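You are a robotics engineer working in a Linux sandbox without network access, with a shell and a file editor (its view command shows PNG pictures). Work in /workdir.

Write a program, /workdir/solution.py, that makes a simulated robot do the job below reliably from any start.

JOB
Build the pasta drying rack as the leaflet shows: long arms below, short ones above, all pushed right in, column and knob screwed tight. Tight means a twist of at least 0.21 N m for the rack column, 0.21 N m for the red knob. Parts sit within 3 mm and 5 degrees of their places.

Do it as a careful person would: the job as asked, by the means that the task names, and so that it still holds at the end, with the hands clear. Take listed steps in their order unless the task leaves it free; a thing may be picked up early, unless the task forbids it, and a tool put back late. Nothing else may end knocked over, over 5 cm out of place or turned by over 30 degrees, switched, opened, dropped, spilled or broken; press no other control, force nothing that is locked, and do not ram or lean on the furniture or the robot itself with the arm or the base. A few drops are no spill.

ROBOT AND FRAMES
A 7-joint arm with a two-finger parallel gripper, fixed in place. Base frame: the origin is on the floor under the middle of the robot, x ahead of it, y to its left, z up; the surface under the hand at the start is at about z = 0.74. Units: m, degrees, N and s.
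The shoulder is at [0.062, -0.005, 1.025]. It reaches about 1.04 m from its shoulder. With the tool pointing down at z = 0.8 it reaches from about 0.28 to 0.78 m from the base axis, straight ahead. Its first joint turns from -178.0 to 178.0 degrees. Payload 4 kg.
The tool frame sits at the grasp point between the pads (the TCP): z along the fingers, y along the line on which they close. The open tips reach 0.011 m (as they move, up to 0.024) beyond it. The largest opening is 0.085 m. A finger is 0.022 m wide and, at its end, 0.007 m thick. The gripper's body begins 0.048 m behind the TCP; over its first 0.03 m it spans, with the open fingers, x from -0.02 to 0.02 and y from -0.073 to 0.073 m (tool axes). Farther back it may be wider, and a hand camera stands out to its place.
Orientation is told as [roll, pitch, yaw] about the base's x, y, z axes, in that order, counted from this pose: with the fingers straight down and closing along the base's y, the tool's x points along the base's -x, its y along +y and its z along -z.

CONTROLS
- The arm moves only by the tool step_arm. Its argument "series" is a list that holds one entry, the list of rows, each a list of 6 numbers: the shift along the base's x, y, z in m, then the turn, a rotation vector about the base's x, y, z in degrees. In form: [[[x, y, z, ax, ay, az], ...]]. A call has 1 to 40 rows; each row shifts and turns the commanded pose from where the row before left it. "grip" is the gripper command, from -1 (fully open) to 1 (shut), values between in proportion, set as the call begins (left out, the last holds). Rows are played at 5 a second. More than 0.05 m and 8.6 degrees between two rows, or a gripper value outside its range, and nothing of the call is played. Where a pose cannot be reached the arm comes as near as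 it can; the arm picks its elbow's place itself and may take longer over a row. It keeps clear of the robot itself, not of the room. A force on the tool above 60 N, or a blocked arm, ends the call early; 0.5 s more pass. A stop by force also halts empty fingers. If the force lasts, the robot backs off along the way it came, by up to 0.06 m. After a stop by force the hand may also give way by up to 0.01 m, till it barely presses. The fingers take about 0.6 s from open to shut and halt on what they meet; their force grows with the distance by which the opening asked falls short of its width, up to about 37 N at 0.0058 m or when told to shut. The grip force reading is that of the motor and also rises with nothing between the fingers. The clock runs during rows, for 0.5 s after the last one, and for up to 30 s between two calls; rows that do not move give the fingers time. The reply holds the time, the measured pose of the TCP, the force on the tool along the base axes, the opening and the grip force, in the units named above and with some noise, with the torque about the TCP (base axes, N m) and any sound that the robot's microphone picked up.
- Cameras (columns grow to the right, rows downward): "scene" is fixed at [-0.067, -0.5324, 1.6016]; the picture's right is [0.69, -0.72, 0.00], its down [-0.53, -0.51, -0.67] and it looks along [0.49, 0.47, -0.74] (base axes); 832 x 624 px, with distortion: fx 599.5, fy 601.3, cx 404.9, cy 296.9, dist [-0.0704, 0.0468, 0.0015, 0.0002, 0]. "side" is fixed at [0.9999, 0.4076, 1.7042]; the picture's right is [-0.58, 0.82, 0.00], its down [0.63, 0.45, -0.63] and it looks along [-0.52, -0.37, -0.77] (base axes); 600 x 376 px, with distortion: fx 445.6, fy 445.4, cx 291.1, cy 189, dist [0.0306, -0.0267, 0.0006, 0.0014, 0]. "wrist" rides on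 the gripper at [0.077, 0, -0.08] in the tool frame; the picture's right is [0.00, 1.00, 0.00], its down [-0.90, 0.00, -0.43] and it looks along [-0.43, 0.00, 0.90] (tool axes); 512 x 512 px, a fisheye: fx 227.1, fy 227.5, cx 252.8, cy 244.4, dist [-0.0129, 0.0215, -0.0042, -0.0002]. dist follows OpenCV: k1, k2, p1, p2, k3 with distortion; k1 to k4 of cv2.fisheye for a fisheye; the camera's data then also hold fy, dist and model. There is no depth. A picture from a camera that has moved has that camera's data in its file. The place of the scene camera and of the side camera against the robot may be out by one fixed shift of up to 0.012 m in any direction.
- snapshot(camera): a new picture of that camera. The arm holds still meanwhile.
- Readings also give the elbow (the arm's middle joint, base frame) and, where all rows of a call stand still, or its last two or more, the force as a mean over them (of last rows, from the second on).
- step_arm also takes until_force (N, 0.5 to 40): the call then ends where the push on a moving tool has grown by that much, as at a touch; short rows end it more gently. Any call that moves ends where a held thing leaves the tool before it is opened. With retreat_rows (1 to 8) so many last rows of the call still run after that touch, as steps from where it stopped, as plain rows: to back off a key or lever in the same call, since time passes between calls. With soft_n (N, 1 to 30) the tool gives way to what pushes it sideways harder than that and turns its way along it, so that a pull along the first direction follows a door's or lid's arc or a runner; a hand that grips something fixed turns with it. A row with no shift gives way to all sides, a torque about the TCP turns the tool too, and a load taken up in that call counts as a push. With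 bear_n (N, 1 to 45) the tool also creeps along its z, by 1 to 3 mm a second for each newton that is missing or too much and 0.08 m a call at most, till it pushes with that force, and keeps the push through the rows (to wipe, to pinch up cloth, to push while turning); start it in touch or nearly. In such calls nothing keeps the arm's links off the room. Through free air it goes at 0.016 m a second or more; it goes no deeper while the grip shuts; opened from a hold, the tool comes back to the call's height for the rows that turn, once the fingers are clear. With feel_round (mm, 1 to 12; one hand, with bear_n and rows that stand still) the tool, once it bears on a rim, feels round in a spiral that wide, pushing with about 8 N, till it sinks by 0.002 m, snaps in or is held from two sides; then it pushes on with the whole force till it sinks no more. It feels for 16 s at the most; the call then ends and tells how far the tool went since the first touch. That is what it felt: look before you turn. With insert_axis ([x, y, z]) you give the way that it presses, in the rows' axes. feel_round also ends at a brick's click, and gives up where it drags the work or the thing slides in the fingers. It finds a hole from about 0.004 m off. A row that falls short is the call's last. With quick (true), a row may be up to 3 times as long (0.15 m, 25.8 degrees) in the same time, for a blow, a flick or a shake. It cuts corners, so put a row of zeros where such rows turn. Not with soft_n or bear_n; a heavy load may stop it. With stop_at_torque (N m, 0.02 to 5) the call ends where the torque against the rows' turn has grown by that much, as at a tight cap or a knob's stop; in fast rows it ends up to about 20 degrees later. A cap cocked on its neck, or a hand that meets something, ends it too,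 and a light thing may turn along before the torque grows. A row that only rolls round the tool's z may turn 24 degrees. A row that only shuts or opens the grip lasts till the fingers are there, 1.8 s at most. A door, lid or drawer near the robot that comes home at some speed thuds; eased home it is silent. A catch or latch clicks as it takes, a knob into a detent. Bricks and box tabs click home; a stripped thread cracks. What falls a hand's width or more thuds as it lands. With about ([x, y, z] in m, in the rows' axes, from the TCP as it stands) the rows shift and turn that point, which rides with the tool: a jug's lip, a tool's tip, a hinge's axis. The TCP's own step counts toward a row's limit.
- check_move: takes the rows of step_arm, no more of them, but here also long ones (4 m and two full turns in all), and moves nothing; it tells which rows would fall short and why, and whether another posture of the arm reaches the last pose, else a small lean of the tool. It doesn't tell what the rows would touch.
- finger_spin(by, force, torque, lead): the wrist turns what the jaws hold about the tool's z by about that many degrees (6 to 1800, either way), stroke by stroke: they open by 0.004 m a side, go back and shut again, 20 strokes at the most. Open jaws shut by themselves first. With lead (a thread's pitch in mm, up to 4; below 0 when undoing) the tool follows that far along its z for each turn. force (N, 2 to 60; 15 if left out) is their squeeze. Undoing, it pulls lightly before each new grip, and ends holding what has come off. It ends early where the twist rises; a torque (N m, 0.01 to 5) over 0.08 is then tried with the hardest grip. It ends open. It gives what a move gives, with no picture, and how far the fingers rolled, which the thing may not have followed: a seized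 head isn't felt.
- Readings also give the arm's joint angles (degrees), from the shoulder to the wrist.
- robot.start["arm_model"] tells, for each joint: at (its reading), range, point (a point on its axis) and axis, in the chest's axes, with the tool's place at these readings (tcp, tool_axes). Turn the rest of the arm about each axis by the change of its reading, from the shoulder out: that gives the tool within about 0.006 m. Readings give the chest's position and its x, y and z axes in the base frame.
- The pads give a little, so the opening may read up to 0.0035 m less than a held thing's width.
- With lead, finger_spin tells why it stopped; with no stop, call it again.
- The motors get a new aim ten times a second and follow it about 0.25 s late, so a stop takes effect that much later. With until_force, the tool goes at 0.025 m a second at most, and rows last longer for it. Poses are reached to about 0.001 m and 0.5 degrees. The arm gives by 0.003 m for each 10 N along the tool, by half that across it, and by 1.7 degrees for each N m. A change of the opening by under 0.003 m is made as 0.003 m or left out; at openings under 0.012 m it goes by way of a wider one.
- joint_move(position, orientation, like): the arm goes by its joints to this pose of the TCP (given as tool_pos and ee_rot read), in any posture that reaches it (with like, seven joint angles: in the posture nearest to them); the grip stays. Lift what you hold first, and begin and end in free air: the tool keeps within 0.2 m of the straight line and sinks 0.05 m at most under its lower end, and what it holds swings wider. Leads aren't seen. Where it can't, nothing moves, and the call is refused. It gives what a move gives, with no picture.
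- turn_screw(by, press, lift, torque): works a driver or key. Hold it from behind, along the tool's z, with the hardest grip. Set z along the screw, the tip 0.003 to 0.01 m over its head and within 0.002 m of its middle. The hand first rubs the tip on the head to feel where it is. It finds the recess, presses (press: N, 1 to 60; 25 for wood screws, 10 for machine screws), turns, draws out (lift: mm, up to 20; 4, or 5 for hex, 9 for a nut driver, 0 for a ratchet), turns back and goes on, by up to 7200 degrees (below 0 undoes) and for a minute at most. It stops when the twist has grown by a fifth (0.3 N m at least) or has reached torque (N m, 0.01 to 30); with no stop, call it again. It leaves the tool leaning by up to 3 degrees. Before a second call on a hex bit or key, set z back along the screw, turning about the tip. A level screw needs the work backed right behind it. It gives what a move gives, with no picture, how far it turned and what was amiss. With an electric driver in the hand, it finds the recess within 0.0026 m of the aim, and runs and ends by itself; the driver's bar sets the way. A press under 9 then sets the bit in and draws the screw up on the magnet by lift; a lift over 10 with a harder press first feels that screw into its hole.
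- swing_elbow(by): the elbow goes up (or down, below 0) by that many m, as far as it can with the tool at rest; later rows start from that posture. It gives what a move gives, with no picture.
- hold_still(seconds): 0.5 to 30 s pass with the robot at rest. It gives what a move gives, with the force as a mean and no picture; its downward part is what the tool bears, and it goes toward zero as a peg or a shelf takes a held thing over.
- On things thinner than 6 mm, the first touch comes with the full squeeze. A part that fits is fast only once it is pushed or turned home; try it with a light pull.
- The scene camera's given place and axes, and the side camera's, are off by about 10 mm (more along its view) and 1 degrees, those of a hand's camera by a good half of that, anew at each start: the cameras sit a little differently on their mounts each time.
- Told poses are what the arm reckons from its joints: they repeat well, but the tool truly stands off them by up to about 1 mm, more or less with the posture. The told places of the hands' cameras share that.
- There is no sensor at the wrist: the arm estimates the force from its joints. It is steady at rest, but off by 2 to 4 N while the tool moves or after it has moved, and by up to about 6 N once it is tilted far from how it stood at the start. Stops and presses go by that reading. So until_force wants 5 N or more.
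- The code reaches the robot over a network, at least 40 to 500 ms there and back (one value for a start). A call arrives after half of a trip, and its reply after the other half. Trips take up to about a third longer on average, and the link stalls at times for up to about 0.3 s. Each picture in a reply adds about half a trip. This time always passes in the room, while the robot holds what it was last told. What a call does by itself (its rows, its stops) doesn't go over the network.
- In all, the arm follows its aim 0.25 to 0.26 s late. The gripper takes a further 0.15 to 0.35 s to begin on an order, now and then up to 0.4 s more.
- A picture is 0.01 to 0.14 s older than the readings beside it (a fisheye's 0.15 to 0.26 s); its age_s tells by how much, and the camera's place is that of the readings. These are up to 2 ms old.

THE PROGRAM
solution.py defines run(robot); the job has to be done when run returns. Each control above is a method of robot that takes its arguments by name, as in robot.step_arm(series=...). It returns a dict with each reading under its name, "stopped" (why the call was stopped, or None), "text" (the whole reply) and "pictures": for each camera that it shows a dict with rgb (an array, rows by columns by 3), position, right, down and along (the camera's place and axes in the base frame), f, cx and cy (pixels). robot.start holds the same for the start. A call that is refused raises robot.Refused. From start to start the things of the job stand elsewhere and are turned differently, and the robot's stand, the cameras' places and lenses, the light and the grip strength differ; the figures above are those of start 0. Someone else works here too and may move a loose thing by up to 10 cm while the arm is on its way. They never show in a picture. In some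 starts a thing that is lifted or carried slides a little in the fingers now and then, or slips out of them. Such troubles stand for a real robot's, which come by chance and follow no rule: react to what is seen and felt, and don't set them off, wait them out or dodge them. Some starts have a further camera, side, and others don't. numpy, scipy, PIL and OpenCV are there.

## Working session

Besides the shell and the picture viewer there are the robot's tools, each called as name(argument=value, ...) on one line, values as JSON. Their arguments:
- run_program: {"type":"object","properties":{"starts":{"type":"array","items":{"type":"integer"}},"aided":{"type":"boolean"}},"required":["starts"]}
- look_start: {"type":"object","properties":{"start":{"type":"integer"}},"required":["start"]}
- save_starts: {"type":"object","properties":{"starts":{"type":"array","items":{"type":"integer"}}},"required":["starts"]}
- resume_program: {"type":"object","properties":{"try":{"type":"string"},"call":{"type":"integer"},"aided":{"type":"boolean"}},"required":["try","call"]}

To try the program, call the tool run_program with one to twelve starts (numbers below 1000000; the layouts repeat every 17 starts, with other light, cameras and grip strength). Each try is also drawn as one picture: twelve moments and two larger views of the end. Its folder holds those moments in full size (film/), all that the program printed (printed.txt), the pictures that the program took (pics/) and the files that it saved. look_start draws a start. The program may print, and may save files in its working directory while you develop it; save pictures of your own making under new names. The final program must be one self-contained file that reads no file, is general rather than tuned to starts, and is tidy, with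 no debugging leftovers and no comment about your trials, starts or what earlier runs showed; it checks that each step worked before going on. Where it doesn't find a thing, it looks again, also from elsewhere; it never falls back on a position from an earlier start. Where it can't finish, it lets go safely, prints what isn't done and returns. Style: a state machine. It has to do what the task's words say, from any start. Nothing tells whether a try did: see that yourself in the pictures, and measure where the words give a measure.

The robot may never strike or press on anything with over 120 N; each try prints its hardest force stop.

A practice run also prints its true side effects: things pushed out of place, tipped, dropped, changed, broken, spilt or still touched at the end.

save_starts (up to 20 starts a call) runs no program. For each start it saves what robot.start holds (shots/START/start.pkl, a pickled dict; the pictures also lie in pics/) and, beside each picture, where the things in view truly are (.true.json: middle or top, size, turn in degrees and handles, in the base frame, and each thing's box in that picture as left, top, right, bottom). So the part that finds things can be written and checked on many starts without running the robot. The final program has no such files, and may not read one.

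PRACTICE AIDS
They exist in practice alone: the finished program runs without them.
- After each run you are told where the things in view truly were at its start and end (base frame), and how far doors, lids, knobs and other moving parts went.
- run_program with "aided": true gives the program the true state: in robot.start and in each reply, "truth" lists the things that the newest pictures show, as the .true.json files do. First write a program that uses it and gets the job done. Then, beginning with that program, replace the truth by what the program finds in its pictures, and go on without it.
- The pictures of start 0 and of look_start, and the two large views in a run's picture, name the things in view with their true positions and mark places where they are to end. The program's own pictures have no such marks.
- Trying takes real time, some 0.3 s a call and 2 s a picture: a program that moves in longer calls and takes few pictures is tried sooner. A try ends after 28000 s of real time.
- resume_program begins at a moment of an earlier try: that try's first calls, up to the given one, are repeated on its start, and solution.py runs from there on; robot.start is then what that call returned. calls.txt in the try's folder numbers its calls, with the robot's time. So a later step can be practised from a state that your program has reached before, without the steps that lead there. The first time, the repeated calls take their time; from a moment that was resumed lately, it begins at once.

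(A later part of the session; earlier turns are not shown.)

```bash
cd /workdir; cat src/50_grip.py src/60_job.py
```

```text
# ---------------------------------------------------------------- grips

GRIP_FROM_TIP = {LONG_ARM: 0.1, SHORT_ARM: 0.063}


class Grip:
    """A way to take a part: the tool's heading (for a lying part, against its axis), lean and roll.

    A lying part is taken at the given length from its base, where it has the given width.
    """

    def __init__(self, heading, lean, roll=0.0, length=None, width=None):
        self.heading, self.lean, self.roll, self.length, self.width = heading, lean, roll, length, width

    def span(self, part):
        return self.width or 2 * part.shape.radius

    def opening(self, part):
        return self.span(part) + (0.010 if self.span(part) < 0.02 else 0.016)

    def axes(self, part):
        if self.length is None:
            return tool_frame(self.heading, self.lean)
        slope = turn_onto(unit(flat(part.axis)), part.axis)
        return slope @ tool_frame(heading_of(part.axis) + self.heading, self.lean, self.roll)

    def depth(self, part, room):
        """How far the tips can reach past the axis of a lying part."""
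        rot, point, half = self.axes(part), part.at(self.length), self.opening(part) / 2 + 0.007
        floor = room.floor(point + np.outer([-half, 0, half], rot[:, 1]))
        return min((point[2] - floor - 0.001 - 0.011 * abs(rot[2, 0]) - half * abs(rot[2, 1])) / -rot[2, 2], 0.007)

    def pose(self, part, room, back=0.0):
        """The pose of the tool at the grip, or that far before it on the steepest way in between the fingers."""
        rot = self.axes(part)
        if self.length is None:
            p = min(part.base, part.top, key=UP.dot) + UP * 0.004 - low_corner(rot, self.span(part))
        else:
            p = part.at(self.length) + rot[:, 2] * (self.depth(part, room) - tip_reach(self.span(part)))
        return p + unit(UP - rot[:, 1] * rot[2, 1]) * back, rot

    def fingers(self, part, room):
        """The outer corners of the open fingers."""
        p, rot = self.pose(part, room)
        half, tip = self.opening(part) / 2, tip_reach(self.opening(part))
        steps = ((0.011, 0.008, 0.0), (0.014, 0.018, 0.02), (0.02, 0.033, 0.042))
        return p + np.array([(a * x, b * (half + y), tip - z) for x, y, z in steps
                             for a, b in product((-1, 0, 1), (-1, 1))]) @ rot.T


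def standing_grips(shape):
    """Grips from all sides; they lean far enough for the rod to pass the palm."""
    leans = {LARGE_HUB: (40, 50), SLEEVE: (40, 50, 25)}.get(shape, (30, 45, 10, -15))
    return [Grip(heading, lean) for lean in leans for heading in range(0, 360, 10)]


def erecting_grips(shape):
    """Grips on a lying part that lean so far that the hand can stand it up."""
    length, width = (0.06, 0.0275) if shape is COLUMN else (shape.length / 2, None)
    return [Grip(heading, lean, roll, length, width) for lean in (45, 32) for roll in (0, -12, 12)
            for heading in (180, 0)[:1 + shape.reversible]]


def carrying_grips(shape):
    """Grips near the point of balance, for moving a lying part to a better place."""
    length, width = (0.122, 0.0095) if shape is COLUMN else (shape.length / 2, None)
    return [Grip(heading, lean, roll, length, width) for lean in (0, 20, 40) for roll in (0, -15, 15, -30, 30)
            for heading in (0, 180)]


def tipping_grips():
    """Grips on a standing part that lean so far that the hand can lay it on its side."""
    return [Grip(heading, 60) for heading in range(0, 360, 20)]


def arm_grips(shape, cradled):
    """Grips with the camera toward either end; that end goes into the hub."""
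    if cradled:
        ways = product([GRIP_FROM_TIP[shape]], (20, 8), (0, -12, 12, -22, 22))
    else:
        ways = product((0.11, 0.13) if shape is LONG_ARM else (0.063, 0.085), (0, 10, 20), (0, -10, 10))
    return [Grip(heading, lean, roll, ahead if heading else shape.length - ahead)
            for ahead, lean, roll in ways for heading in (0, 180)]


# ---------------------------------------------------------------- handling

SEAT = {COLLAR: 0.027, COLUMN: 0.045, LARGE_HUB: 0.150, SLEEVE: 0.174, SMALL_HUB: 0.210, KNOB: 0.234}
REST = {**SEAT, COLUMN: 0.050, KNOB: 0.241}
STUD_TOP, ROD_TOP = 0.057, 0.245
SOCKET_DEPTH, SOCKET_PLAY = {LARGE_HUB: 0.017, SMALL_HUB: 0.0155}, 2.0
THREAD_PITCH, TIGHT = 1.25, 0.21
STEEP = 33


def swing_round(pose, angle, middle):
    """Poses that carry a pose round an upright axis by that angle."""
    p, rot = pose
    steps = np.linspace(0, angle, 2 + int(abs(angle) / 5.1))[1:]
    return [(middle + turn(UP * step) @ (p - middle), turn(UP * step) @ rot) for step in steps]


class Bench:
    """Looking, taking and leaving: what the states of the job have in common."""

    def __init__(self, robot):
        self.hand = Hand(robot)
        self.room = self.hand.room
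        self.rounds = 0
        self.wood = 0.0
        self.origin = None
        self.last_place = {}

    @property
    def foot(self):
        return self.room.rack[0]

    def on_rack(self, shape):
        return [part for part in self.room.rack if part.shape is shape]

    def missing(self):
        """The shapes of the parts that are not yet on the rack, in the leaflet's order."""
        left = Counter({shape: shape.count for shape in SHAPES})
        return list((left - Counter(part.shape for part in self.room.rack)).elements())

    def seated(self, shape, heights=SEAT):
        return Part(shape, self.foot.base + UP * heights[shape])

    def strike_off(self, part):
        """Notes that it is no longer known where a part is; the search for it will begin at its last place."""
        self.room.remove(part)
        self.last_place[part.shape] = part.centre

    def look_over_table(self):
        """Pictures from above the whole table, from other places each time."""
        hand, room = self.hand, self.room
        radius, lean, offset = ((0.46, 25, 0), (0.6, 25, 13), (0.36, 15, -13))[self.rounds % 3]
        self.rounds += 1
        bearings = np.array([70, 43, 16, -11, -38]) + offset
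        hand.open_to(FULL_OPENING)
        views = []
        for bearing in bearings if hand.arm.bearing(hand.p) > 16 else bearings[::-1]:
            hand.travel(room.base + toward(bearing) * radius + UP * (room.table + 0.34), tool_frame(bearing, lean))
            views.append(hand.look())
        return views

    def look_at(self, place, distance, wish=UP):
        """A picture of a place, from as near to the wished direction as the arm and the rack allow."""
        def pose(rot):
            return place - rot[:, 2] * distance - rot @ CAMERA_AT, rot

        def worth(rot):
            hidden = any(part.hides(place - rot[:, 2] * distance, place[None])[0]
                         for part in self.room.rack if part.gap(place) > 0.005)
            return self.hand.ease([pose(rot)]) - 0.7 * angle_between(-rot[:, 2], wish) - 25 * hidden
        ways = [turn_onto(UP, wish) @ tool_frame(heading, lean)
                for lean in (0, 18, -18, 36, 54) for heading in range(0, 360, 20)]
        self.hand.travel(*pose(max(ways, key=worth)))
        return self.hand.look()

    def is_there(self, part, view, support, warm):
        """Whether a fitted part is truly what the picture shows; an empty cradle has edges like an arm's."""
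        return part.support >= support and (part.shape not in HUB_OF or warmth(view, part) > warm * self.wood)

    def study(self, guesses):
        """Looks at a place from two sides; gives the part as it lies there, if one of the guesses leads to it."""
        first = guesses[0]
        side = np.cross(UP, first.axis if first.lying else flat(first.centre - self.room.base))
        views = [self.look_at(first.centre, 0.2, unit(UP + 0.4 * sign * unit(side))) for sign in (1, -1)]
        if first.shape.lies:
            leaning = [Part(end.shape, end.base, end.axis + UP * 0.3) for end in (first, first.reversed())]
            guesses = guesses[:5] + leaning
        elif not first.shape.reversible:
            guesses = guesses[:5] + [guess.reversed() for guess in guesses[:5]]
        part = max((fit(views, guess, (0.02, 0.02, 0.015), (10, 10, 10), reach=16, before=self.room.rack[1:])
                    for guess in guesses), key=lambda part: part.support)
        say(" study", part.shape.name, mm(part.centre), part.axis, round(part.support, 2), round(warmth(views[0], part) / self.wood, 2), "err", err(part))  # DEV
        if not self.is_there(part, views[0], 0.55, 0.7) or any(part.overlaps(other) for other in self.room.loose):
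            return None
        self.room.renew(views)
        if part.shape is COLUMN:
            return rod_first(views[0], part)
        return part.reversed() if part.shape.reversible and part.axis[2] < -0.7 else part

    def centre_rack(self, place):
        shift = flat(place - self.foot.base)
        self.room.rack = [part.moved(shift) for part in self.room.rack]

    def sight_foot(self, view, within, support):
        """Checks that the foot stands where it stood; if not, the known rack is shifted with it."""
        before = self.room.rack[1:] + ([self.hand.held] if self.hand.load else [])
        seen = fit([view], self.foot, reach=10, before=before)
        say(" foot", mm(seen.base - self.foot.base), round(seen.support, 2))  # DEV
        if seen.support >= support and norm(np.cross(seen.base - self.foot.base, unit(view.p - seen.base))) < within:
            if len(self.room.rack) == 1 and view.slant(seen.base) < STEEP:
                self.centre_rack(seen.base)
            return True
        if seen.support < support or view.slant(seen.base) > STEEP:
            view = self.look_at(self.foot.base, 0.5)
            guesses = [self.foot] + find_parts([view], self.room, [FOOT])
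            seen = max((fit([view], guess, before=before) for guess in guesses), key=lambda foot: foot.support)
            if seen.support < 0.3:
                raise Trouble("the foot is not in sight")
        self.centre_rack(seen.base)
        return False

    def view_of_rack(self, pose):
        """A picture from a pose that depends on where the rack stands."""
        for within, support in ((0.0035, 0.4), (0.006, 0.25), (0.006, 0.25)):
            self.hand.travel(*pose())
            view = self.hand.look()
            if self.sight_foot(view, within, support):
                return view
        raise Trouble("the foot's place is unclear")

    def rate(self, part, grip, space):
        """How good a grip is: the arm's ease, less what the fingers lack of free space and of depth."""
        room, fingers = self.room, grip.fingers(part, self.room)
        rating = self.hand.ease([grip.pose(part, room), grip.pose(part, room, 0.04)])
        if not room.cradled(part):
            free = np.min(np.maximum(room.plan.read(space, fingers), fingers[:, 2] - room.table - LOW))
            rating -= 1500 * max(0.012 - free, 0.0)
        if grip.length is not None:
            rating -= 4000 * max(0.004 - grip.depth(part, room), 0.0)
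        return rating

    def ranked_grips(self, part, grips, goal=None):
        """The grips with their ratings, the best first; the first in the list shows the usual way to lean.

        With a goal, the pose that the part is carried to, those come first that need little turning on the way.
        """
        space, posture = self.room.space_round(part), self.hand.arm.posture

        def rating(grip):
            turning = posture(*grip.pose(part, self.room))[6] - posture(*goal)[6] if goal else 0.0
            return (self.rate(part, grip, space) - 0.4 * abs(grip.lean - grips[0].lean) - 0.4 * abs(grip.roll)
                    - 0.05 * abs(turning))
        return sorted(((grip, rating(grip)) for grip in grips), key=lambda entry: -entry[1])

    def take(self, part, grip):
        """Looks at a loose part from close by, grips it and lifts it."""
        hand, room = self.hand, self.room
        say("take", part.shape.name, mm(part.centre), vars(grip))  # DEV
        hand.open_to(grip.opening(part))
        hand.travel(*grip.pose(part, room, 0.04))
        view = hand.look()
        seen = lay_on(view, part, 16)
        say(" seen", mm(seen.centre - part.centre), round(seen.support, 2), round(warmth(view, seen) / self.wood, 2))  # DEV
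        if not self.is_there(seen, view, 0.45, 0.45):
            self.strike_off(part)
            raise Trouble("the %s is not where it was seen" % part.shape.name)
        p, rot = grip.pose(seen, room)
        hand.go(*grip.pose(seen, room, 0.03), within=0.001)
        hand.shift(p - hand.p, step=0.01, until_force=12)
        if norm(hand.p - p) < 0.004:
            hand.open_to(0.0)
        say(" gripped", hand.opening, mm(hand.p - p), hand.force)  # DEV
        if abs(hand.opening - grip.span(part)) > 0.004:
            self.strike_off(part)
            hand.open_to(grip.opening(part))
            hand.go(*grip.pose(seen, room, 0.05))
            raise hand.failure(p, rot, "the fingers did not close on the %s" % part.shape.name, near=0.015)
        room.remove(part)
        hand.hold(seen)
        self.origin = hand.held, hand.rot
        hand.go(hand.aim_p + UP * 0.04, rot)

    def put_down(self, goal, seed):
        """Sets the held part down on the table or its cradle, with the tool's axes near seed."""
        hand = self.hand
        p, rot = hand.placing(hand.load.centre, goal.centre, goal.axis, seed)
        hand.travel(p + UP * 0.05, rot)
        hand.shift(p - hand.p - UP * 0.001, step=0.01, until_force=7)
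        hand.release(0.01)
        self.room.loose.append(goal)
        hand.go(hand.aim_p + unit(UP - rot[:, 1] * rot[2, 1]) * 0.05, rot)

    def measure_load(self, view):
        """The held part as the picture shows it: it may have slid or tilted between the pads."""
        hand, was = self.hand, self.hand.held
        kept = fit([view], was, (0.001, 0.0007, 0.001), (0.3, 1.5, 0.3), hand.rot, reach=4)
        slid = fit([view], was, (0.004, 0.0007, 0.004), (0.3, 6.0, 0.3), hand.rot, reach=24)
        seen = slid if slid.support > kept.support + 0.03 and slid.accord > kept.accord else kept
        say(" in hand", mm((seen.base - was.base) @ hand.rot), mm((seen.top - was.top) @ hand.rot), round(angle_between(seen.axis, was.axis), 1), round(kept.support, 2), round(slid.support, 2), "err", err(was), err(seen))  # DEV
        if seen.support < (0.55 if was.shape is LONG_ARM else 0.35):
            raise Slid("the %s does not lie in the fingers as it should" % was.shape.name)
        return seen
```

```bash
cd /workdir; cat src/70_states.py
```

```text
# ---------------------------------------------------------------- the job

class Job(Bench):
    """The state machine: each state does one step, checks it and gives the next state."""

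    def __init__(self, robot):
        super().__init__(robot)
        self.station = self.pitch = None
        self.setbacks = Trouble, robot.Refused, ValueError, IndexError

    # ------------------------------------------------------------ finding and fetching

    def survey(self):
        """Maps the table, finds the parts and learns how the camera sits on the hand."""
        hand, room = self.hand, self.room
        room.rack = []
        views = self.look_over_table()
        room.chart(views)
        standing = [part for part in find_parts(views, room, SHAPES) if not part.lying]
        if len(standing) < 4:
            raise Trouble("too few of the parts are in sight")
        hand.mount, standing = fit_mount(views, standing, hand.mount, 6)
        room.table = standing[0].base[2]
        room.rack = [part for part in standing if part.shape is FOOT]
        mark = max((part for part in standing if part.shape in (COLLAR, LARGE_HUB, SMALL_HUB)),
                   key=lambda part: min(hand.ease([pose]) for pose in self.poses_round(part)))
        near = []
        for pose in self.poses_round(mark):
            hand.travel(*pose)
            near.append(hand.look())
        mount, fitted = fit_mount(views + near, standing, hand.mount, 16)
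        mark = fitted[standing.index(mark)]
        say("mount", mm(mount[:3]), np.degrees(mount[3:]).round(2), "table", mm(mark.base), [round(lay_on(view, mark, 2).support, 2) for view in near])  # DEV
        if min(lay_on(view, mark, 2).support for view in near) < 0.45:
            raise Trouble("the %s did not stay in its place" % mark.shape.name)
        hand.mount, room.table, room.rack = mount, mark.base[2], []
        room.chart(views)
        parts = find_parts(views, room, self.missing())
        arms = [part for part in parts if part.shape in HUB_OF]
        if not arms or parts[0].shape is not FOOT:
            raise Trouble("the foot or the arms are not in sight")
        room.rack, room.loose = parts[:1], parts[1:]
        self.wood = np.median([warmth(min(views, key=lambda view: norm(view.p - arm.centre)), arm) for arm in arms])
        say("found", len(parts), "wood", self.wood)  # DEV
        return self.fetch

    def poses_round(self, part):
        """Poses from which the camera sees a part near by, from several sides and in several corners of its picture."""
        bearing, poses = self.hand.arm.bearing(part.base), []
        for heading, lean, distance, ray in ((100, 0, 0.25, (0, -10)), (100, 0, 0.14, (0, -25)),
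                                             (30, 10, 0.14, (30, -20)), (-50, 40, 0.15, (0, -40)),
                                             (-100, 15, 0.16, (-30, -20))):
            rot = tool_frame(bearing + heading, lean)
            p = part.top - rot @ turn([*ray, 0]) @ UP * distance - rot @ CAMERA_AT
            poses.append((at_height(p, max(p[2], self.room.table + 0.075)), rot))
        return poses

    def search(self):
        """Looks for the next part: round the place where it was last, then all over the table."""
        hand, room, shape = self.hand, self.room, self.missing()[0]
        place = at_height(self.last_place.get(shape, self.foot.base), room.table)
        hand.open_to(FULL_OPENING)
        studied = []
        for attempt in range(4):
            views = self.look_over_table() if attempt else [self.look_at(place, 0.36)]
            room.chart(views, anew=False)
            self.forget_moved(views)
            fresh = [guesses for guesses in find_strays(views, room, shape, self.wood)
                     if sum(norm(flat(guesses[0].centre - seen)) < 0.015 for seen in studied) <= attempt // 3]
            for guesses in fresh[:3]:
                part = self.study(guesses)
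                if part:
                    room.loose.append(part)
                    return self.fetch
                studied.append(guesses[0].centre)
            if attempt and self.next_part():
                return self.fetch
        raise Hopeless("the %s is nowhere to be seen" % shape.name)

    def forget_moved(self, views):
        """Strikes off the loose parts that the pictures no longer show at their places."""
        for part in self.room.loose:
            clear = [view for view in views if view.slant(part.centre) < 42
                     and view.sees(np.array([part.base, part.top])).all()
                     and not any(other.hides(view.p, part.centre[None])[0] for other in self.room.rack)]
            seen = [lay_on(view, part, 4) for view in clear]
            if seen and not any(each.support > 0.4 and norm(each.centre - part.centre) < 0.005 for each in seen):
                say(" gone", part.shape.name, mm(part.centre), [round(each.support, 2) for each in seen])  # DEV
                self.strike_off(part)

    def next_part(self):
        """Of the loose parts that the leaflet wants next, the nearest to the rack; stray arms go first."""
        known = [part for part in self.room.loose if part.shape is self.missing()[0]]
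        return min(known, key=lambda part: (self.room.cradled(part), norm(part.centre - self.foot.base)), default=None)

    def fetch(self):
        """Takes the next part."""
        part, goal = self.next_part(), None
        if not part:
            return self.search
        if part.shape in HUB_OF:
            if not self.on_rack(part.shape):
                self.station, self.pitch = self.choose_station(part)
            grips = arm_grips(part.shape, self.room.cradled(part))
            goal = self.sighting(self.seated(HUB_OF[part.shape]), self.station)
        elif part.lying:
            grips = erecting_grips(part.shape)
        elif part.axis[2] > 0:
            grips = standing_grips(part.shape)
        else:
            return self.relay
        grip, rating = self.ranked_grips(part, grips, goal)[0]
        say("rating", round(rating, 1))  # DEV
        if part.lying and part.shape not in HUB_OF and rating < 3:
            return self.relay
        if rating < -500:
            raise Hopeless("the %s is out of reach" % part.shape.name)
        self.take(part, grip)
        return self.plug if part.shape in HUB_OF else self.stack

    def relay(self):
        """Lays a part that is upside down, or lies awkwardly, where the hand can take it so as to stand it up."""
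        hand, room, part = self.hand, self.room, self.next_part()
        shape, space = part.shape, room.space_round(part)
        ranked = self.ranked_grips(part, carrying_grips(shape) if part.lying else tipping_grips())
        grips = [grip for grip, rating in ranked[:6] if rating > max(ranked[0][1] - 12, -500)]
        places = room.plan.points[::4, ::4].reshape(-1, 3) * [1, 1, 0] + UP * (room.table + shape.radius)
        options = []
        for heading in range(0, 360, 15):
            spine = places[:, None] + np.outer(np.linspace(0, shape.extent, 7), toward(heading))
            free = np.min([room.plan.read(grid, spine) for grid in (space, room.to_edge - 0.03, room.to_tall)], (0, 2))
            options += [Part(shape, place, toward(heading)) for place in places[free > 0.03 + shape.radius]]
        options.sort(key=lambda laid: norm(laid.at(shape.extent / 2) - part.at(shape.extent / 2))
                     + 0.001 * angle_between(laid.axis, part.axis))
        for laid in options[::3] if grips else []:
            if self.rate(laid, erecting_grips(shape)[0], space) < 13:
                continue
            for grip in grips:
                level = (Grip(grip.heading, grip.lean, 0.0, grip.length, grip.width) if part.lying
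                         else Grip(180, grip.lean - 90, 0.0, shape.length / 2))
                if self.rate(laid, level, space) > 10:
                    self.take(part, grip)
                    self.put_down(laid if hand.held.axis @ part.axis > 0 else laid.reversed(), level.axes(laid))
                    return self.fetch
        raise Hopeless("the %s cannot be brought to a place where it can be stood up" % shape.name)

    def put_back(self):
        """Returns the held part to where it was taken."""
        self.put_down(*self.origin)
        return self.fetch

    # ------------------------------------------------------------ the parts on the stud and the rod

    def stack(self):
        """Slides the held part over the stud or the rod, down to where it rests."""
        hand, shape = self.hand, self.hand.load.shape
        tip, aside = STUD_TOP if shape in (COLLAR, COLUMN) else ROD_TOP, 0.0 if shape is COLUMN else 0.1

        def over(heading, height, back=0.0):
            p, rot = hand.placing(hand.load.base, self.foot.base + UP * height, UP, tool_frame(heading))
            return p - unit(flat(rot[:, 2])) * back, rot
        heading = max(range(0, 360, 15), key=lambda heading: hand.ease(
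            [over(heading, tip + 0.04, aside), over(heading, tip + 0.02), over(heading, REST[shape])]))
        hand.hold(self.measure_load(self.view_of_rack(lambda: over(heading, tip + 0.04, aside))))
        hand.go(*over(heading, tip + 0.025))
        hand.go(*over(heading, tip + 0.004), within=0.0005, point=hand.load.base)
        ckpt(self, shape.name + " over")  # DEV
        with suppress(Dropped):
            self.lower(REST[shape], tip)
        hand.release(0.016)
        self.room.rack.append(self.seated(shape))
        return self.check_stacked

    def lower(self, rest, tip):
        """Lowers the held part until its base is at that height, feeling for the way where it catches."""
        hand, play = self.hand, min(0.006, (tip - rest) / 4)

        def left():
            return hand.held.base[2] - self.room.table - rest
        for _ in range(4):
            hand.shift(-UP * (left() + 0.002), step=0.005, until_force=9)
            say(" lowered", mm(hand.held.base - self.foot.base), hand.force)  # DEV
            if left() > play:
                hand.play(hand.STILL * 2, bear_n=12, feel_round=3, insert_axis=[0, 0, -1])
                say(" felt", mm(hand.held.base - self.foot.base), hand.force)  # DEV
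            if left() <= max(play, 0.002):
                return
        hand.shift(UP * (tip + 0.02 - rest - left()), step=0.01)
        raise Trouble("the %s does not go down" % hand.load.shape.name)

    def height_seen(self, part, view):
        """By how much a part on the rack sits higher than it is held to; None if it is not seen there."""
        others = [other for other in self.room.rack if other.shape in HUB_OF]
        seen = fit([view], part, (0.0015, 0.0015, 0.01), (1, 1, 0.001), reach=10, before=others)
        say(" seated", mm(seen.base - part.base), seen.axis, round(seen.support, 2), "err", err(seen))  # DEV
        if seen.support < 0.35:
            return None
        if seen.support > 0.5 and view.slant(seen.base) < STEEP:
            self.centre_rack(seen.base)
        return seen.base[2] - part.base[2]

    def rise_of(self, part):
        """The same, from up to three sides."""
        bearing = self.hand.arm.bearing(part.base)
        for side in (180, 90, 270):
            rise = self.height_seen(part, self.look_at(part.centre, 0.19, unit(UP + toward(bearing + side))))
            if rise is not None:
                return rise
        return None

    def check_stacked(self):
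        """Draws the fingers off the part just stacked and looks whether it rests where it should."""
        hand, shape = self.hand, self.room.rack[-1].shape
        hand.shift(UP * 0.02 - unit(flat(hand.rot[:, 2])) * 0.07)
        rise = self.height_seen(self.seated(shape, REST), hand.look())
        if rise is None or abs(rise) > 0.0025:
            rise = self.rise_of(self.seated(shape, REST))
        if rise is None:
            self.room.rack.pop()
            self.last_place[shape] = self.foot.base
            return self.search
        if rise > 0.003:
            raise Hopeless("the %s is stuck above its seat" % shape.name)
        return {COLUMN: self.screw_column, KNOB: self.screw_knob}.get(shape, self.fetch)

    def spin(self, height, opening, turns, **turning):
        """Grips the rack from above at that height and screws what is there down; gives the twist that stopped it."""
        hand, p = self.hand, self.foot.base + UP * height
        rot = max((tool_frame(heading) for heading in range(0, 360, 15)),
                  key=lambda rot: hand.ease([(p, rot), (p + UP * 0.07, rot)]) - 0.1 * abs(hand.arm.posture(p, rot)[6]))
        hand.open_to(opening)
        hand.travel(p + UP * 0.07, rot)
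        hand.go(p, rot, within=0.0007)
        left = 360 * turns
        for _ in range(8):
            reply = hand.robot.finger_spin(by=min(left, 1800), lead=THREAD_PITCH, **turning)
            hand.note(reply)
            say(" spin", {k: v for k, v in reply.items() if k not in hand.robot.start}, reply["stopped"], repr(reply["text"].split("chest axes")[1][60:]))  # DEV
            left -= abs(reply["fingers rolled"])
            if reply["stopped"] or left < 60:
                break
        hand.open_to(opening)
        hand.go(hand.aim_p + UP * 0.07, hand.aim_rot)
        stop = reply["stopped"] or ""
        slip = re.search(r"([\d.]+) N m", stop)
        return turning["torque"] if "torque asked" in stop else float(slip.group(1)) if slip else 0.0

    def screw_column(self):
        """Runs the column down the stud by its rod."""
        self.spin(0.225, 0.03, 5.2, force=40)
        return self.tighten_column

    def tighten_column(self):
        """Twists the column by its wood until the pads slip; the knob's harder twist passes through it later."""
        hand = self.hand

        def pose(heading, back=0.0):
            rot = tool_frame(heading, -45)
            return self.foot.base + UP * 0.115 - rot[:, 2] * 0.003 + toward(heading) * back, rot
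        heading = max(range(0, 360, 15), key=lambda heading: hand.ease(
            [pose(heading, 0.07), pose(heading), pose(heading - 40)]))
        hand.open_to(0.05)
        rise = self.height_seen(self.seated(COLUMN), self.view_of_rack(lambda: pose(heading, 0.07)))
        if rise is not None and rise > 0.002:
            return self.screw_column
        ckpt(self, "before tightening")  # DEV
        strokes = []
        while len(strokes) < 2 or len(strokes) < 5 and np.mean(strokes) < TIGHT:
            hand.go(*pose(heading + 8), within=0.001)
            hand.follow([pose(heading)])
            hand.open_to(0.0)
            twists = []
            for step in swing_round(pose(heading), -40, self.foot.base):
                hand.follow([step])
                twists.append(hand.reply["torque"][2])
            hand.open_to(0.05)
            say(" twist", twists, hand.reply["torque"][2], round(np.mean(twists[2:]) - hand.reply["torque"][2], 2))  # DEV
            strokes.append(np.mean(twists[2:]) - hand.reply["torque"][2])
        hand.go(*pose(heading - 40, 0.07))
        return self.fetch if np.mean(strokes) > TIGHT / 2 else self.screw_column

    def screw_knob(self):
        """Runs the knob down the rod until it is tight."""
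        tight = self.spin(0.2695, 0.05, 8, force=30, torque=0.35) > 1.2 * TIGHT
        rise = self.rise_of(self.seated(KNOB))
        if rise is None:
            raise Trouble("the red knob is not in sight on the rod")
        return self.finish if tight and rise < 0.002 else self.screw_knob

    # ------------------------------------------------------------ the arms

    def facing(self, hub, azimuth, radius, aside=0.0):
        """The pose of the tool that points the held arm at a socket, with its tip that far from the hub's middle."""
        outward = unit(np.cross(toward(azimuth + 90), hub.axis))
        place = hub.centre + outward * radius + toward(azimuth + 90) * aside
        return self.hand.placing(self.hand.load.top, place, -outward, tool_frame(azimuth + 180, 20))

    def sighting(self, hub, azimuth):
        """The pose from which the camera looks at the hub's side, over the held arm."""
        rot = tool_frame(azimuth + 180, 42)
        return hub.centre + toward(azimuth) * 0.2 + UP * 0.07 - rot @ CAMERA_AT, rot

    def choose_station(self, arm):
        """The side of the rack at which the hand plugs arms in, and the angle by which it turns the hub on.

        That side is easy to reach, near the arms and well over the table; for short arms it lies between two long ones.
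        """
        room, hub, below = self.room, self.seated(HUB_OF[arm.shape]), self.on_rack(LONG_ARM)

        def worth(choice):
            azimuth, pitch = choice
            poses = [self.sighting(hub, azimuth)] + [
                (hub.centre + toward(side) * (radius + GRIP_FROM_TIP[arm.shape]), tool_frame(side + 180, 20))
                for radius in (0.01, 0.06) for side in azimuth + pitch * np.array([-0.5, 0.0, 0.5, 1.0])]
            place = hub.centre + toward(azimuth) * 0.2
            return (self.hand.ease(poses) - 30 * norm(flat(place - arm.centre))
                    + 40 * min(room.plan.read(room.to_edge, place), 0.2))
        sides = heading_of(below[0].axis) + np.arange(30, 360, 60) if below else range(0, 360, 10)
        return max(product(sides, (360 / arm.shape.count, -360 / arm.shape.count)), key=worth)

    def aim_at_socket(self):
        """Measures the hub, the azimuth of its open socket nearest to the station, and the held arm."""
        hand, shape = self.hand, self.hand.load.shape
        far = self.view_of_rack(lambda: self.sighting(self.seated(HUB_OF[shape]), self.station))
        before = self.on_rack(shape) + [hand.held]
        hub = fit([far], self.seated(HUB_OF[shape]), (0.001, 0.001, 0.0005), (2, 2, 0.001), reach=6, before=before)
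        azimuths = self.station + np.arange(-1, 1, 0.01) * (180 / shape.count + 8)
        match = socket_match(far, hub, azimuths)
        azimuth = azimuths[np.argmax(match - 0.005 * np.abs(azimuths - self.station))]
        say(" far", round(azimuth - self.station, 1), round(match.max(), 2), round(wrap(azimuth - true_yaw(hub.shape), 360 / shape.count), 1))  # DEV
        if match.max() < 0.3:
            self.station -= self.pitch / 3
            raise Trouble("no open socket is in sight")
        if not self.on_rack(shape):
            azimuth = self.station + wrap(azimuth - self.station, abs(self.pitch))
        hand.go(*self.facing(hub, azimuth, hub.shape.radius + 0.028, np.copysign(0.024, self.station - azimuth)))
        near, was = hand.look(), hand.held
        seen = self.measure_load(near)
        if angle_between(seen.axis, was.axis) > 4 or norm(seen.top - was.top) > 0.005:
            raise Slid("the %s has slid in the fingers" % shape.name)
        axes = np.column_stack([was.axis, hand.rot[:, 1], np.cross(was.axis, hand.rot[:, 1])])
        hand.hold(fit([near], was, (0.004, 0.0007, 1e-5), (0.001, 0.001, 0.3), axes, reach=6))
        hub = fit([far, near], self.seated(hub.shape), (0.003, 0.003, 0.0003), (2, 2, 0.001), reach=6,
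                  before=self.on_rack(shape) + [hand.held])
        azimuths = azimuth + np.arange(-8, 8, 0.5)
        azimuth = azimuths[np.argmax(socket_match(far, hub, azimuths) + socket_match(near, hub, azimuths))]
        say(" hub", mm(hub.centre - self.seated(hub.shape).centre), np.degrees(hub.axis[:2]).round(1), round(hub.support, 2), "az err", round(wrap(azimuth - true_yaw(hub.shape), 360 / shape.count), 1), "err", err(hub))  # DEV
        if hub.support < 0.2:
            raise Trouble("the %s is not clearly seen" % hub.shape.name)
        return hub, azimuth

    def push_in(self, hub):
        """Pushes the held arm toward the bottom of its socket; gives how deep it is in."""
        hand = self.hand

        def depth():
            return hub.shape.radius - norm(hand.held.top - hub.centre)
        inward = hand.held.axis
        hand.shift(inward * (SOCKET_DEPTH[hub.shape] + 0.005 - depth()), step=0.003, until_force=6)
        say(" in", mm(depth()), round(hand.force @ inward, 1), bool(hand.reply["stopped"]))  # DEV
        if (hand.aim_p - hand.p) @ inward > 0.001:
            hand.shift(inward * ((hand.p - hand.aim_p) @ inward))
        return depth()

    def plug(self):
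        """Pushes the held arm into an open socket, trying higher and lower after a miss, and turns the hub on."""
        hand, shape = self.hand, self.hand.load.shape
        for rise in (0.0007, 0.0048, -0.003):
            hub, azimuth = self.aim_at_socket()
            hand.go(*self.facing(hub.moved(UP * rise), azimuth, hub.shape.radius + 0.014))
            hand.go(*self.facing(hub.moved(UP * rise), azimuth, hub.shape.radius + 0.006), 0.0006, hand.load.top)
            ckpt(self, "before socket")  # DEV
            with suppress(Dropped):
                if not 0.007 < self.push_in(hub) < SOCKET_DEPTH[hub.shape] + 0.0045:
                    hand.shift(-hand.held.axis * 0.025)
                    continue
                self.turn_hub(hub, self.next_azimuth(shape))
            return self.leave_arm(hub, len(self.on_rack(shape)) + 1)
        raise Slid("the %s misses its socket" % shape.name)

    def next_azimuth(self, shape):
        """Where the held arm is left: one socket on, or in the end square with the long arms, or clear of the parts."""
        rack = self.room.rack
        if len(self.on_rack(shape)) < shape.count - 1:
            return self.station + self.pitch
        if shape is SHORT_ARM:
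            return self.station + wrap(heading_of(self.on_rack(LONG_ARM)[0].axis) - self.station, 30)
        near = [part for part in self.room.loose if not part.lying and norm(part.centre - self.foot.base) < 0.3]

        def access(azimuth):
            self.room.rack = self.with_arms(shape, azimuth, shape.count)
            ratings = [self.ranked_grips(part, standing_grips(part.shape)[::2])[0][1] for part in near]
            self.room.rack = rack
            return min(ratings, default=0.0)
        return max(self.station + self.pitch * np.arange(6) / 6, key=access)

    def with_arms(self, shape, azimuth, count):
        """The rack with that many arms of this shape, the newest at the azimuth."""
        hub = self.seated(HUB_OF[shape])
        spokes = [toward(azimuth + k * self.pitch) for k in range(count)[::-1]]
        return [part for part in self.room.rack if part.shape is not shape] + [
            Part(shape, hub.centre + spoke * (hub.shape.radius - SOCKET_DEPTH[hub.shape]), spoke) for spoke in spokes]

    def turn_hub(self, hub, azimuth):
        """Leads the held arm round to an azimuth, with the hub after it, and pushes it home once more."""
        hand = self.hand
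        angle = wrap(azimuth - heading_of(-hand.held.axis))
        poses = swing_round((hand.aim_p, hand.aim_rot), angle + SOCKET_PLAY * np.sign(angle), hub.centre)
        hand.follow(poses + swing_round(poses[-1], -SOCKET_PLAY * np.sign(angle), hub.centre), until_force=14)
        say(" swung", round(angle, 1), hand.reply["stopped"])  # DEV
        self.push_in(hub)

    def leave_arm(self, hub, count):
        """Lets go of the arm in the hub and notes where the hub's arms now stand."""
        arm = self.hand.release(0.012)
        self.centre_rack(hub.centre)
        self.room.rack = self.with_arms(arm.shape, heading_of(-arm.axis), count)
        self.hand.shift(UP * 0.035)
        return self.check_arm

    def check_arm(self):
        """Looks square on at the outer end of the arm just left, to see whether it is right in."""
        home = self.room.rack[-1]
        side, there = np.cross(UP, home.axis), False
        for sign in (1, -1):
            view = self.look_at(home.top, 0.15, unit(UP + 0.35 * sign * side))
            seen = fit([view], home, (0.01, 0.004, 0.004), (0.001, 3, 3), np.column_stack([home.axis, side, UP]),
                       reach=24, before=self.room.rack[:-1])
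            out = (seen.top - home.top) @ home.axis
            say(" arm out by", mm(out), "droop", mm(seen.top[2] - home.top[2]), "turn", round(wrap(heading_of(seen.axis) - heading_of(home.axis)), 1), round(seen.support, 2), "err", err(home))  # DEV
            there |= seen.support > 0.35
            if seen.support > 0.35 and out < 0.002:
                return self.align if self.missing()[0] is KNOB else self.fetch
        if there:
            return self.press_arm
        self.room.rack.pop()
        self.last_place[home.shape] = home.centre
        return self.search

    def press_arm(self):
        """Takes the last arm again, sets it level, turns its hub to the right place and pushes it home."""
        hand, arm = self.hand, self.room.rack[-1]
        hub, azimuth = self.seated(HUB_OF[arm.shape]), heading_of(arm.axis)
        grip = Grip(180, 20, 0, GRIP_FROM_TIP[arm.shape])
        hand.open_to(grip.opening(arm))
        hand.travel(*grip.pose(arm, self.room, 0.04))
        axes = np.column_stack([arm.axis, np.cross(UP, arm.axis), UP])
        arm = fit([hand.look()], Part(arm.shape, arm.base, arm.axis - UP * 0.045), (0.01, 0.004, 1e-5),
                  (0.001, 0.001, 3), axes, reach=16, before=[hub])
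        say(" regrip", round(arm.support, 2), "err", err(arm))  # DEV
        if arm.support < 0.35:
            return self.check_arm
        hand.go(*grip.pose(arm, self.room, 0.02), within=0.001)
        hand.shift(grip.pose(arm, self.room)[0] - hand.p, step=0.01, until_force=8)
        hand.open_to(0.0)
        hand.hold(arm)
        count = len(self.on_rack(arm.shape))
        if self.missing()[0] is KNOB:
            azimuth += wrap(heading_of(self.on_rack(LONG_ARM)[0].axis) - azimuth, 30)
        with suppress(Dropped):
            hand.follow([self.facing(hub, heading_of(arm.axis), norm(arm.base - hub.centre))])
            self.push_in(hub)
            self.turn_hub(hub, azimuth)
        return self.leave_arm(hub, count)

    def misalignment(self):
        """Looks down on the rack; gives by how much the short arms stand off their places against the long ones."""
        middle = self.foot.base
        view = self.look_at(middle + UP * ROD_TOP, 0.2)
        for shape in HUB_OF:
            rot = turn(UP * turn_of_arms(view, self.on_rack(shape), middle))
            say(" arms turned", turn_of(rot)[2].round(1), "true", round(wrap(heading_of(rot @ self.on_rack(shape)[0].axis) - true_yaw(HUB_OF[shape]), 30), 1))  # DEV
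            self.room.rack = [part.moved(middle - rot @ middle, rot) if part.shape is shape else part
                              for part in self.room.rack]
        return wrap(heading_of(self.on_rack(SHORT_ARM)[0].axis) - heading_of(self.on_rack(LONG_ARM)[0].axis), 30)

    def align(self):
        """Checks, before the knob clamps them, that the two hubs stand as the leaflet shows."""
        return self.press_arm if abs(self.misalignment()) > 2.5 else self.fetch

    # ------------------------------------------------------------ the end

    def finish(self):
        off = self.misalignment()
        print("The rack is built." if abs(off) < 5 else "Not done: the short arms stand %.0f degrees off." % off)

    def give_up(self):
        """Lets go safely and tells what is not done."""
        hand, room = self.hand, self.room
        with suppress(*self.setbacks):
            if hand.load:
                self.put_back()
        with suppress(*self.setbacks):
            if hand.load:
                hand.shift(UP * (room.table - hand.p[2]), step=0.01, until_force=7)
                hand.release(0.012)
            hand.open_to(hand.opening + 0.012)
            bearing = hand.arm.bearing(hand.p)
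            hand.travel(room.base + toward(bearing) * 0.46 + UP * (room.table + 0.4), tool_frame(bearing, 25))
        left = ["%d x %s" % (count, shape.name) for shape, count in Counter(self.missing()).items()]
        print("Not done: %s." % "; ".join(["fitting " + ", ".join(left)] * bool(left) + ["tightening the red knob"]))

    def recovery(self, state, trouble, visits):
        """The state that follows when one has failed."""
        if isinstance(trouble, Hopeless):
            return self.give_up
        if isinstance(trouble, Dropped):
            self.last_place[self.hand.lost.shape] = self.hand.lost.centre
            return self.search
        if not self.hand.load:
            return self.fetch if state in (self.stack, self.plug, self.put_back) else state
        if isinstance(trouble, Slid) or state in (self.fetch, self.relay) or visits % 3 == 0:
            return self.put_back
        return state

    def run(self, state):
        visits = Counter()
        while state:
            ckpt(self, "STATE " + state.__name__)  # DEV
            step = state.__name__, len(self.room.rack)
            visits[step] += 1
            try:
                state = state() if visits[step] <= 8 else self.give_up
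            except self.setbacks as trouble:
                print("Trouble: %s." % trouble)
                say("TROUBLE", trouble if isinstance(trouble, Trouble) else _tb.format_exc())  # DEV
                state = self.recovery(state, trouble, visits[step])
```

```bash
cd /workdir; cat src/30_view.py
```

```text
# ---------------------------------------------------------------- pictures

WARM, RED, LIGHT = np.array([1.0, 0.0, -1.0]), np.array([1.0, -1.5, 0.5]), np.ones(3) / 3


class View:
    """One picture of the wrist camera, with the pose of the tool that took it."""

    def __init__(self, picture, hand):
        self.rgb = cv2.GaussianBlur(picture["rgb"].astype(np.float32), (0, 0), 0.6)
        self.haze = 0.15 * float(self.rgb[100:300, 100:400].mean())
        self.focal = np.array([picture["f"], picture["fy"]])
        self.middle = np.array([picture["cx"], picture["cy"]])
        self.dist = np.array(picture["dist"], float)
        left, _, right = np.linalg.svd(np.column_stack([picture["right"], picture["down"], picture["along"]]))
        self.told_p, self.told_rot = np.array(picture["position"], float), left @ right
        self.tool_rot = self.told_rot @ CAMERA_AXES.T
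        self.tool_p, self.opening = self.told_p - self.tool_rot @ CAMERA_AT, hand.opening
        self.remount(hand.mount)

    def remount(self, mount):
        """Corrects the told pose by a shift (m) and a turn (rad) in the camera's own axes."""
        self.p = self.told_p + self.told_rot @ mount[:3]
        self.rot = self.told_rot @ turn(np.degrees(mount[3:]))

    def project(self, points):
        c = (points - self.p) @ self.rot
        radius = np.maximum(np.hypot(c[..., 0], c[..., 1]), 1e-9)
        angle = np.arctan2(radius, c[..., 2])
        bent = angle * np.polyval(np.r_[self.dist[3::-1], 1.0], angle ** 2)
        return c[..., :2] * (bent / radius)[..., None] * self.focal + self.middle

    def slant(self, point):
        """By how many degrees the line of sight to a point leans from the vertical."""
        return angle_between(self.p - point, UP)

    def colours_at(self, points):
        return self.colours(self.project(points))

    def tones_at(self, points, blend):
        return self.tone(self.colours_at(points), blend)

    def colours(self, pixels):
        where = [pixels[..., 1], pixels[..., 0]]
        return np.stack([map_coordinates(self.rgb[..., k], where, order=1, mode="nearest") for k in range(3)], -1)

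    def tone(self, colours, blend):
        """A blend of the channels, on a scale on which their differences hardly depend on the exposure."""
        return np.log((colours + self.haze) / (272 - colours)) @ blend

    def sees(self, points, margin=0.002):
        """Which points lie in the picture, away from the outline of the gripper."""
        eye = (self.p - self.tool_p) @ self.tool_rot
        rays = (points - self.tool_p) @ self.tool_rot - eye + 1e-9
        tip, half = tip_reach(self.opening), self.opening / 2
        boxes = [(0.017, -0.075, 0.075, -0.15, -0.052),
                 (0.011, half, half + 0.010, tip - 0.04, tip),
                 (0.014, half, half + 0.020, tip - 0.05, tip - 0.018),
                 (0.020, min(half, 0.01), half + 0.035, -0.06, tip - 0.04)]
        free = np.linalg.norm(self.project(points) - self.middle, axis=-1) < 240
        for x, y0, y1, z0, z1 in boxes:
            for side in (1, -1):
                a = (np.array([-x - margin, side * (y0 - margin), z0]) - eye) / rays
                b = (np.array([x + margin, side * (y1 + margin), z1 + margin]) - eye) / rays
                enter, leave = np.minimum(a, b).max(-1), np.maximum(a, b).min(-1)
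                free &= ~((enter < leave) & (leave > 0) & (enter < 1.5))
        return free

    def edges(self, points, tangents, normals, reach, blends):
        """Looks across an outline for the edge where the tone of one of the blends falls outward.

        Gives the edge's pixels, the outline's normals in the picture and the edge's strength.
        """
        pixels = self.project(points)
        along = unit(self.project(points + 1e-4 * tangents) - pixels)
        across = along[:, ::-1] * [1, -1]
        across *= np.sign(((self.project(points + 1e-4 * normals) - pixels) * across).sum(1))[:, None]
        steps = np.arange(-reach - 3, reach + 3.01, 0.5)
        line = pixels[:, None] + steps[None, :, None] * across[:, None]
        profile = np.mean([self.colours(line + k * along[:, None]) for k in (-1, 0, 1)], 0)
        tones = self.tone(profile, np.transpose(blends))
        fall = (tones[:, 4:-8] - tones[:, 8:-4]).max(2) * np.exp(-0.5 * (steps[6:-6] / (1.2 * reach)) ** 2)
        each, best = np.arange(len(points)), fall.argmax(1) + 6
        glow = profile ** 1.6
        contrast = glow[each, best - 4] - glow[each, best + 4]
        near = (glow[each[:, None], best[:, None] + np.arange(-6, 7)] * contrast[:, None]).sum(2)
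        slope = near[:, :-2] - near[:, 2:]
        peak = slope[:, 1:-1].argmax(1) + 1
        a, b, c = slope[each, peak - 1], slope[each, peak], slope[each, peak + 1]
        offset = steps[best] + 0.5 * (peak - 5 + np.clip(0.5 * (a - c) / np.minimum(a - 2 * b + c, -1e-6), -1, 1))
        return pixels + offset[:, None] * across, across, fall.max(1)


# ---------------------------------------------------------------- the parts

class Shape:
    """A turned part, in mm: its profile (height, radius), the tone that sets it off, and how high its axis lies."""

    def __init__(self, name, profile, blend=WARM, count=1, lies=None, bore=None, rod=0):
        self.name, self.blend, self.count, self.lies = name, blend, count, lies and lies / 1000
        self.z, self.r = np.array(profile, float).T / 1000
        self.length, self.radius = self.z[-1], self.r.max()
        self.bore, self.extent = bore and bore / 1000, self.length + rod / 1000
        self.reversible = np.allclose(self.r, self.r[::-1])
        self.edge_blends = [blend, 0.3 * LIGHT] if blend is WARM else [blend]

    def outline(self, eye):
        """Points, tangents and outward normals of the silhouette that an eye sees, in the part's axes."""
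        z, r = np.r_[0.0, self.z, self.length], np.r_[0.0, self.r, 0.0]
        faces = unit(np.column_stack([np.diff(z), -np.diff(r)]))
        distance, bearing = np.hypot(eye[0], eye[1]) + 1e-9, np.arctan2(eye[1], eye[0])
        pieces = []
        for j in range(1, len(z) - 1):
            if faces[j - 1, 0] * faces[j, 1] > faces[j - 1, 1] * faces[j, 0]:
                spokes = ring(int(np.clip(4200 * r[j], 32, 160)))
                facing = [faces[k, 0] * (spokes @ eye - r[j]) + faces[k, 1] * (eye[2] - z[j]) > 0 for k in (j - 1, j)]
                spokes = spokes[facing[0] != facing[1]]
                out = faces[j - 1] + faces[j]
                pieces.append((spokes * r[j] + UP * z[j], np.cross(UP, spokes), spokes * out[0] + UP * out[1]))
            count = int(np.hypot(z[j + 1] - z[j], r[j + 1] - r[j]) / 0.0015)
            cosine = (r[j] - faces[j, 1] * (eye[2] - z[j]) / max(faces[j, 0], 1e-9)) / distance
            if count and abs(cosine) < 1:
                for side in (1, -1):
                    spoke = toward(np.degrees(bearing + side * np.arccos(cosine)))
                    a, b = spoke * r[j] + UP * z[j], spoke * r[j + 1] + UP * z[j + 1]
                    pieces.append((a + (np.arange(count)[:, None] + 0.5) / count * (b - a),
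                                   np.tile(unit(b - a), (count, 1)),
                                   np.tile(spoke * faces[j, 0] + UP * faces[j, 1], (count, 1))))
        points, tangents, normals = (np.vstack(x) for x in zip(*pieces))
        shown = ~self.holds(points[:, None] + unit(eye - points)[:, None] * np.geomspace(0.002, 0.2, 24)[:, None],
                            -0.0003).any(1)
        return points[shown], tangents[shown], normals[shown]

    def holds(self, points, margin):
        radius = np.interp(points[..., 2], self.z, self.r, left=-1, right=-1)
        return np.hypot(points[..., 0], points[..., 1]) < radius + margin


def ring(count):
    angles = np.linspace(0, 2 * np.pi, count, endpoint=False)
    return np.column_stack([np.cos(angles), np.sin(angles), 0 * angles])


def bevelled(radius, length, bevel):
    return [(0, radius - bevel), (bevel, radius), (length - bevel, radius), (length, radius - bevel)]


FOOT = Shape("marble foot", [(0, 89), (1, 90), (25.5, 90), (27, 88.5)], WARM + 0.3 * LIGHT, rod=30)
COLLAR = Shape("collar", [(0, 27), (10.5, 27), (16, 19.2), (18, 13)], WARM - 0.5 * LIGHT, bore=4.2)
COLUMN = Shape("column", [(0, 14), (1, 15), (22, 15), (29, 13.6), (92, 13.6), (98, 14.8), (105, 14.8)],
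               lies=15, rod=95)
LARGE_HUB = Shape("large hub", bevelled(29, 24, 1), WARM - 0.5 * LIGHT, bore=5.05)
SLEEVE = Shape("spacer sleeve", bevelled(13.45, 36, 0.5), bore=5.05)
SMALL_HUB = Shape("small hub", bevelled(24, 24, 1), WARM - 0.5 * LIGHT, bore=5.05)
KNOB = Shape("red knob", [(0, 10), (4.5, 10), (4.6, 12.5), (9, 16), (21, 16), (27, 13.2)], RED)
LONG_ARM = Shape("long arm", bevelled(6, 165, 1.2), count=6, lies=18)
SHORT_ARM = Shape("short arm", bevelled(6, 115, 1.2), count=4, lies=18)
SHAPES = [FOOT, COLLAR, COLUMN, LARGE_HUB, LONG_ARM, SLEEVE, SMALL_HUB, SHORT_ARM, KNOB]
HUB_OF = {LONG_ARM: LARGE_HUB, SHORT_ARM: SMALL_HUB}


class Part:
    """A shape at a place: the middle of its base, and its axis."""

    def __init__(self, shape, base, axis=UP):
        self.shape, self.base, self.axis = shape, np.array(base, float), unit(np.array(axis, float))
        self.support = self.accord = 0.0

    def at(self, length):
        return self.base + self.axis * length

    @property
    def centre(self):
        return self.at(self.shape.length / 2)

    @property
    def top(self):
        return self.at(self.shape.length)

    @property
    def lying(self):
        return abs(self.axis[2]) < 0.7

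    def spine(self, count):
        """Points along the axis, nearly from end to end."""
        return self.base + np.outer(np.linspace(0.05, 0.95, count), self.top - self.base)

    def moved(self, shift, rot=np.eye(3)):
        return Part(self.shape, rot @ self.base + shift, rot @ self.axis)

    def reversed(self):
        return Part(self.shape, self.top, -self.axis)

    def distance(self, points):
        """How far points lie from the part, as seen from above."""
        run = flat(self.axis) * self.shape.extent
        share = np.clip(flat(points - self.base) @ run / (run @ run + 1e-12), 0, 1)
        return np.linalg.norm(flat(points - self.base) - share[..., None] * run, axis=-1) - self.shape.radius

    def gap(self, points):
        """How far points lie from the cylinders that enclose the part's body and its rod."""
        along = (points - self.base) @ self.axis
        aside = np.linalg.norm(points - self.base - along[..., None] * self.axis, axis=-1)
        cylinders = (self.shape.radius, self.shape.length), (0.005, self.shape.extent)
        return np.min([np.max([aside - r, -along, along - length], axis=0) for r, length in cylinders], axis=0)

    def overlaps(self, other):
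        """Whether two finds are one and the same thing."""
        return np.median(other.distance(self.spine(5))) < 0.004

    def hides(self, eye, points):
        """Which points the part hides from an eye."""
        ray = points[:, None] + (eye - points)[:, None] * np.linspace(0.0, 0.95, 80)[:, None]
        return self.shape.holds((ray - self.base) @ frame_about(self.axis), 0.002).any(1)

    def sightings(self, view, reach, before=()):
        """Outline points, how their pixels answer to a shift, their misses (px) and whether an edge was there."""
        axes, shape = frame_about(self.axis), self.shape
        eye = (view.p - self.base) @ axes
        outlines = [shape.outline(eye) + (shape.edge_blends,)]
        if shape.bore and reach < 6 and abs(eye[2]) - shape.length > 0.5 * np.hypot(eye[0], eye[1]):
            spokes, face = ring(32), UP * shape.length * (eye[2] > 0)
            outlines.append((spokes * shape.bore + face, np.cross(UP, spokes), spokes, [-LIGHT]))
        found = []
        for points, tangents, normals, blends in outlines:
            points = points @ axes.T + self.base
            shown = view.sees(points)
            for other in before:
                shown &= ~other.hides(view.p, points)
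            points = points[shown]
            edge, across, strength = view.edges(points, tangents[shown] @ axes.T, normals[shown] @ axes.T,
                                                reach, blends)
            pixels = view.project(points)
            slopes = [((view.project(points + 1e-5 * e) - pixels) * across).sum(1) / 1e-5 for e in np.eye(3)]
            found.append((points, np.column_stack(slopes), ((edge - pixels) * across).sum(1), strength > 0.08))
        return [np.concatenate(x) for x in zip(*found)]


def robust_solve(jacobian, misses, prior, pull, scale):
    """Least squares that pays little heed to stray edges; the rows of prior hold the step near pull."""
    step = np.zeros(jacobian.shape[1])
    for width in (4.0, 2.0, 1.4, 1.0, 1.0, 1.0):
        weight = 1.0 / (1 + ((misses - jacobian @ step) / (width * scale)) ** 2) ** 2 / (3 * scale) ** 2
        step = np.linalg.solve(jacobian.T @ (jacobian * weight[:, None]) + prior.T @ prior,
                               jacobian.T @ (misses * weight) + prior.T @ prior @ pull)
    return step


def fit(views, guess, slack=(0.02, 0.02, 1e-5), sway=(0.001, 0.001, 0.001), axes=np.eye(3), reach=10, before=()):
    """Lays a part's outline onto the edges of the pictures.

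    slack (m) and sway (degrees) tell how far it may shift along and turn about the given axes.
    Its support is then the share of the outline that lies on an edge; its accord counts only where edges show.
    """
    prior = np.kron(np.eye(2), axes.T) / np.r_[slack, np.radians(sway)][:, None]
    part, gone = guess, np.zeros(6)
    for span in [r for r in (24, 16, 10, 10, 6, 4, 3, 2, 2) if r <= reach]:
        points, slopes, misses, seen = (np.concatenate(x) for x in zip(*(part.sightings(v, span, before)
                                                                         for v in views)))
        if seen.sum() < 12:
            return part.moved(0.0)
        jacobian = np.hstack([slopes, np.cross(points - part.centre, slopes)])
        step = robust_solve(jacobian[seen], misses[seen], prior, -gone, max(0.5, span / 4))
        rot = turn(np.degrees(step[3:]))
        part, gone = part.moved(part.centre - rot @ part.centre + step[:3], rot), gone + step
        hits = seen * np.exp(-0.5 * ((misses - jacobian @ step) / 0.8) ** 2)
        part.support, part.accord = float(hits.mean()), float(hits[seen].mean())
    return part
```

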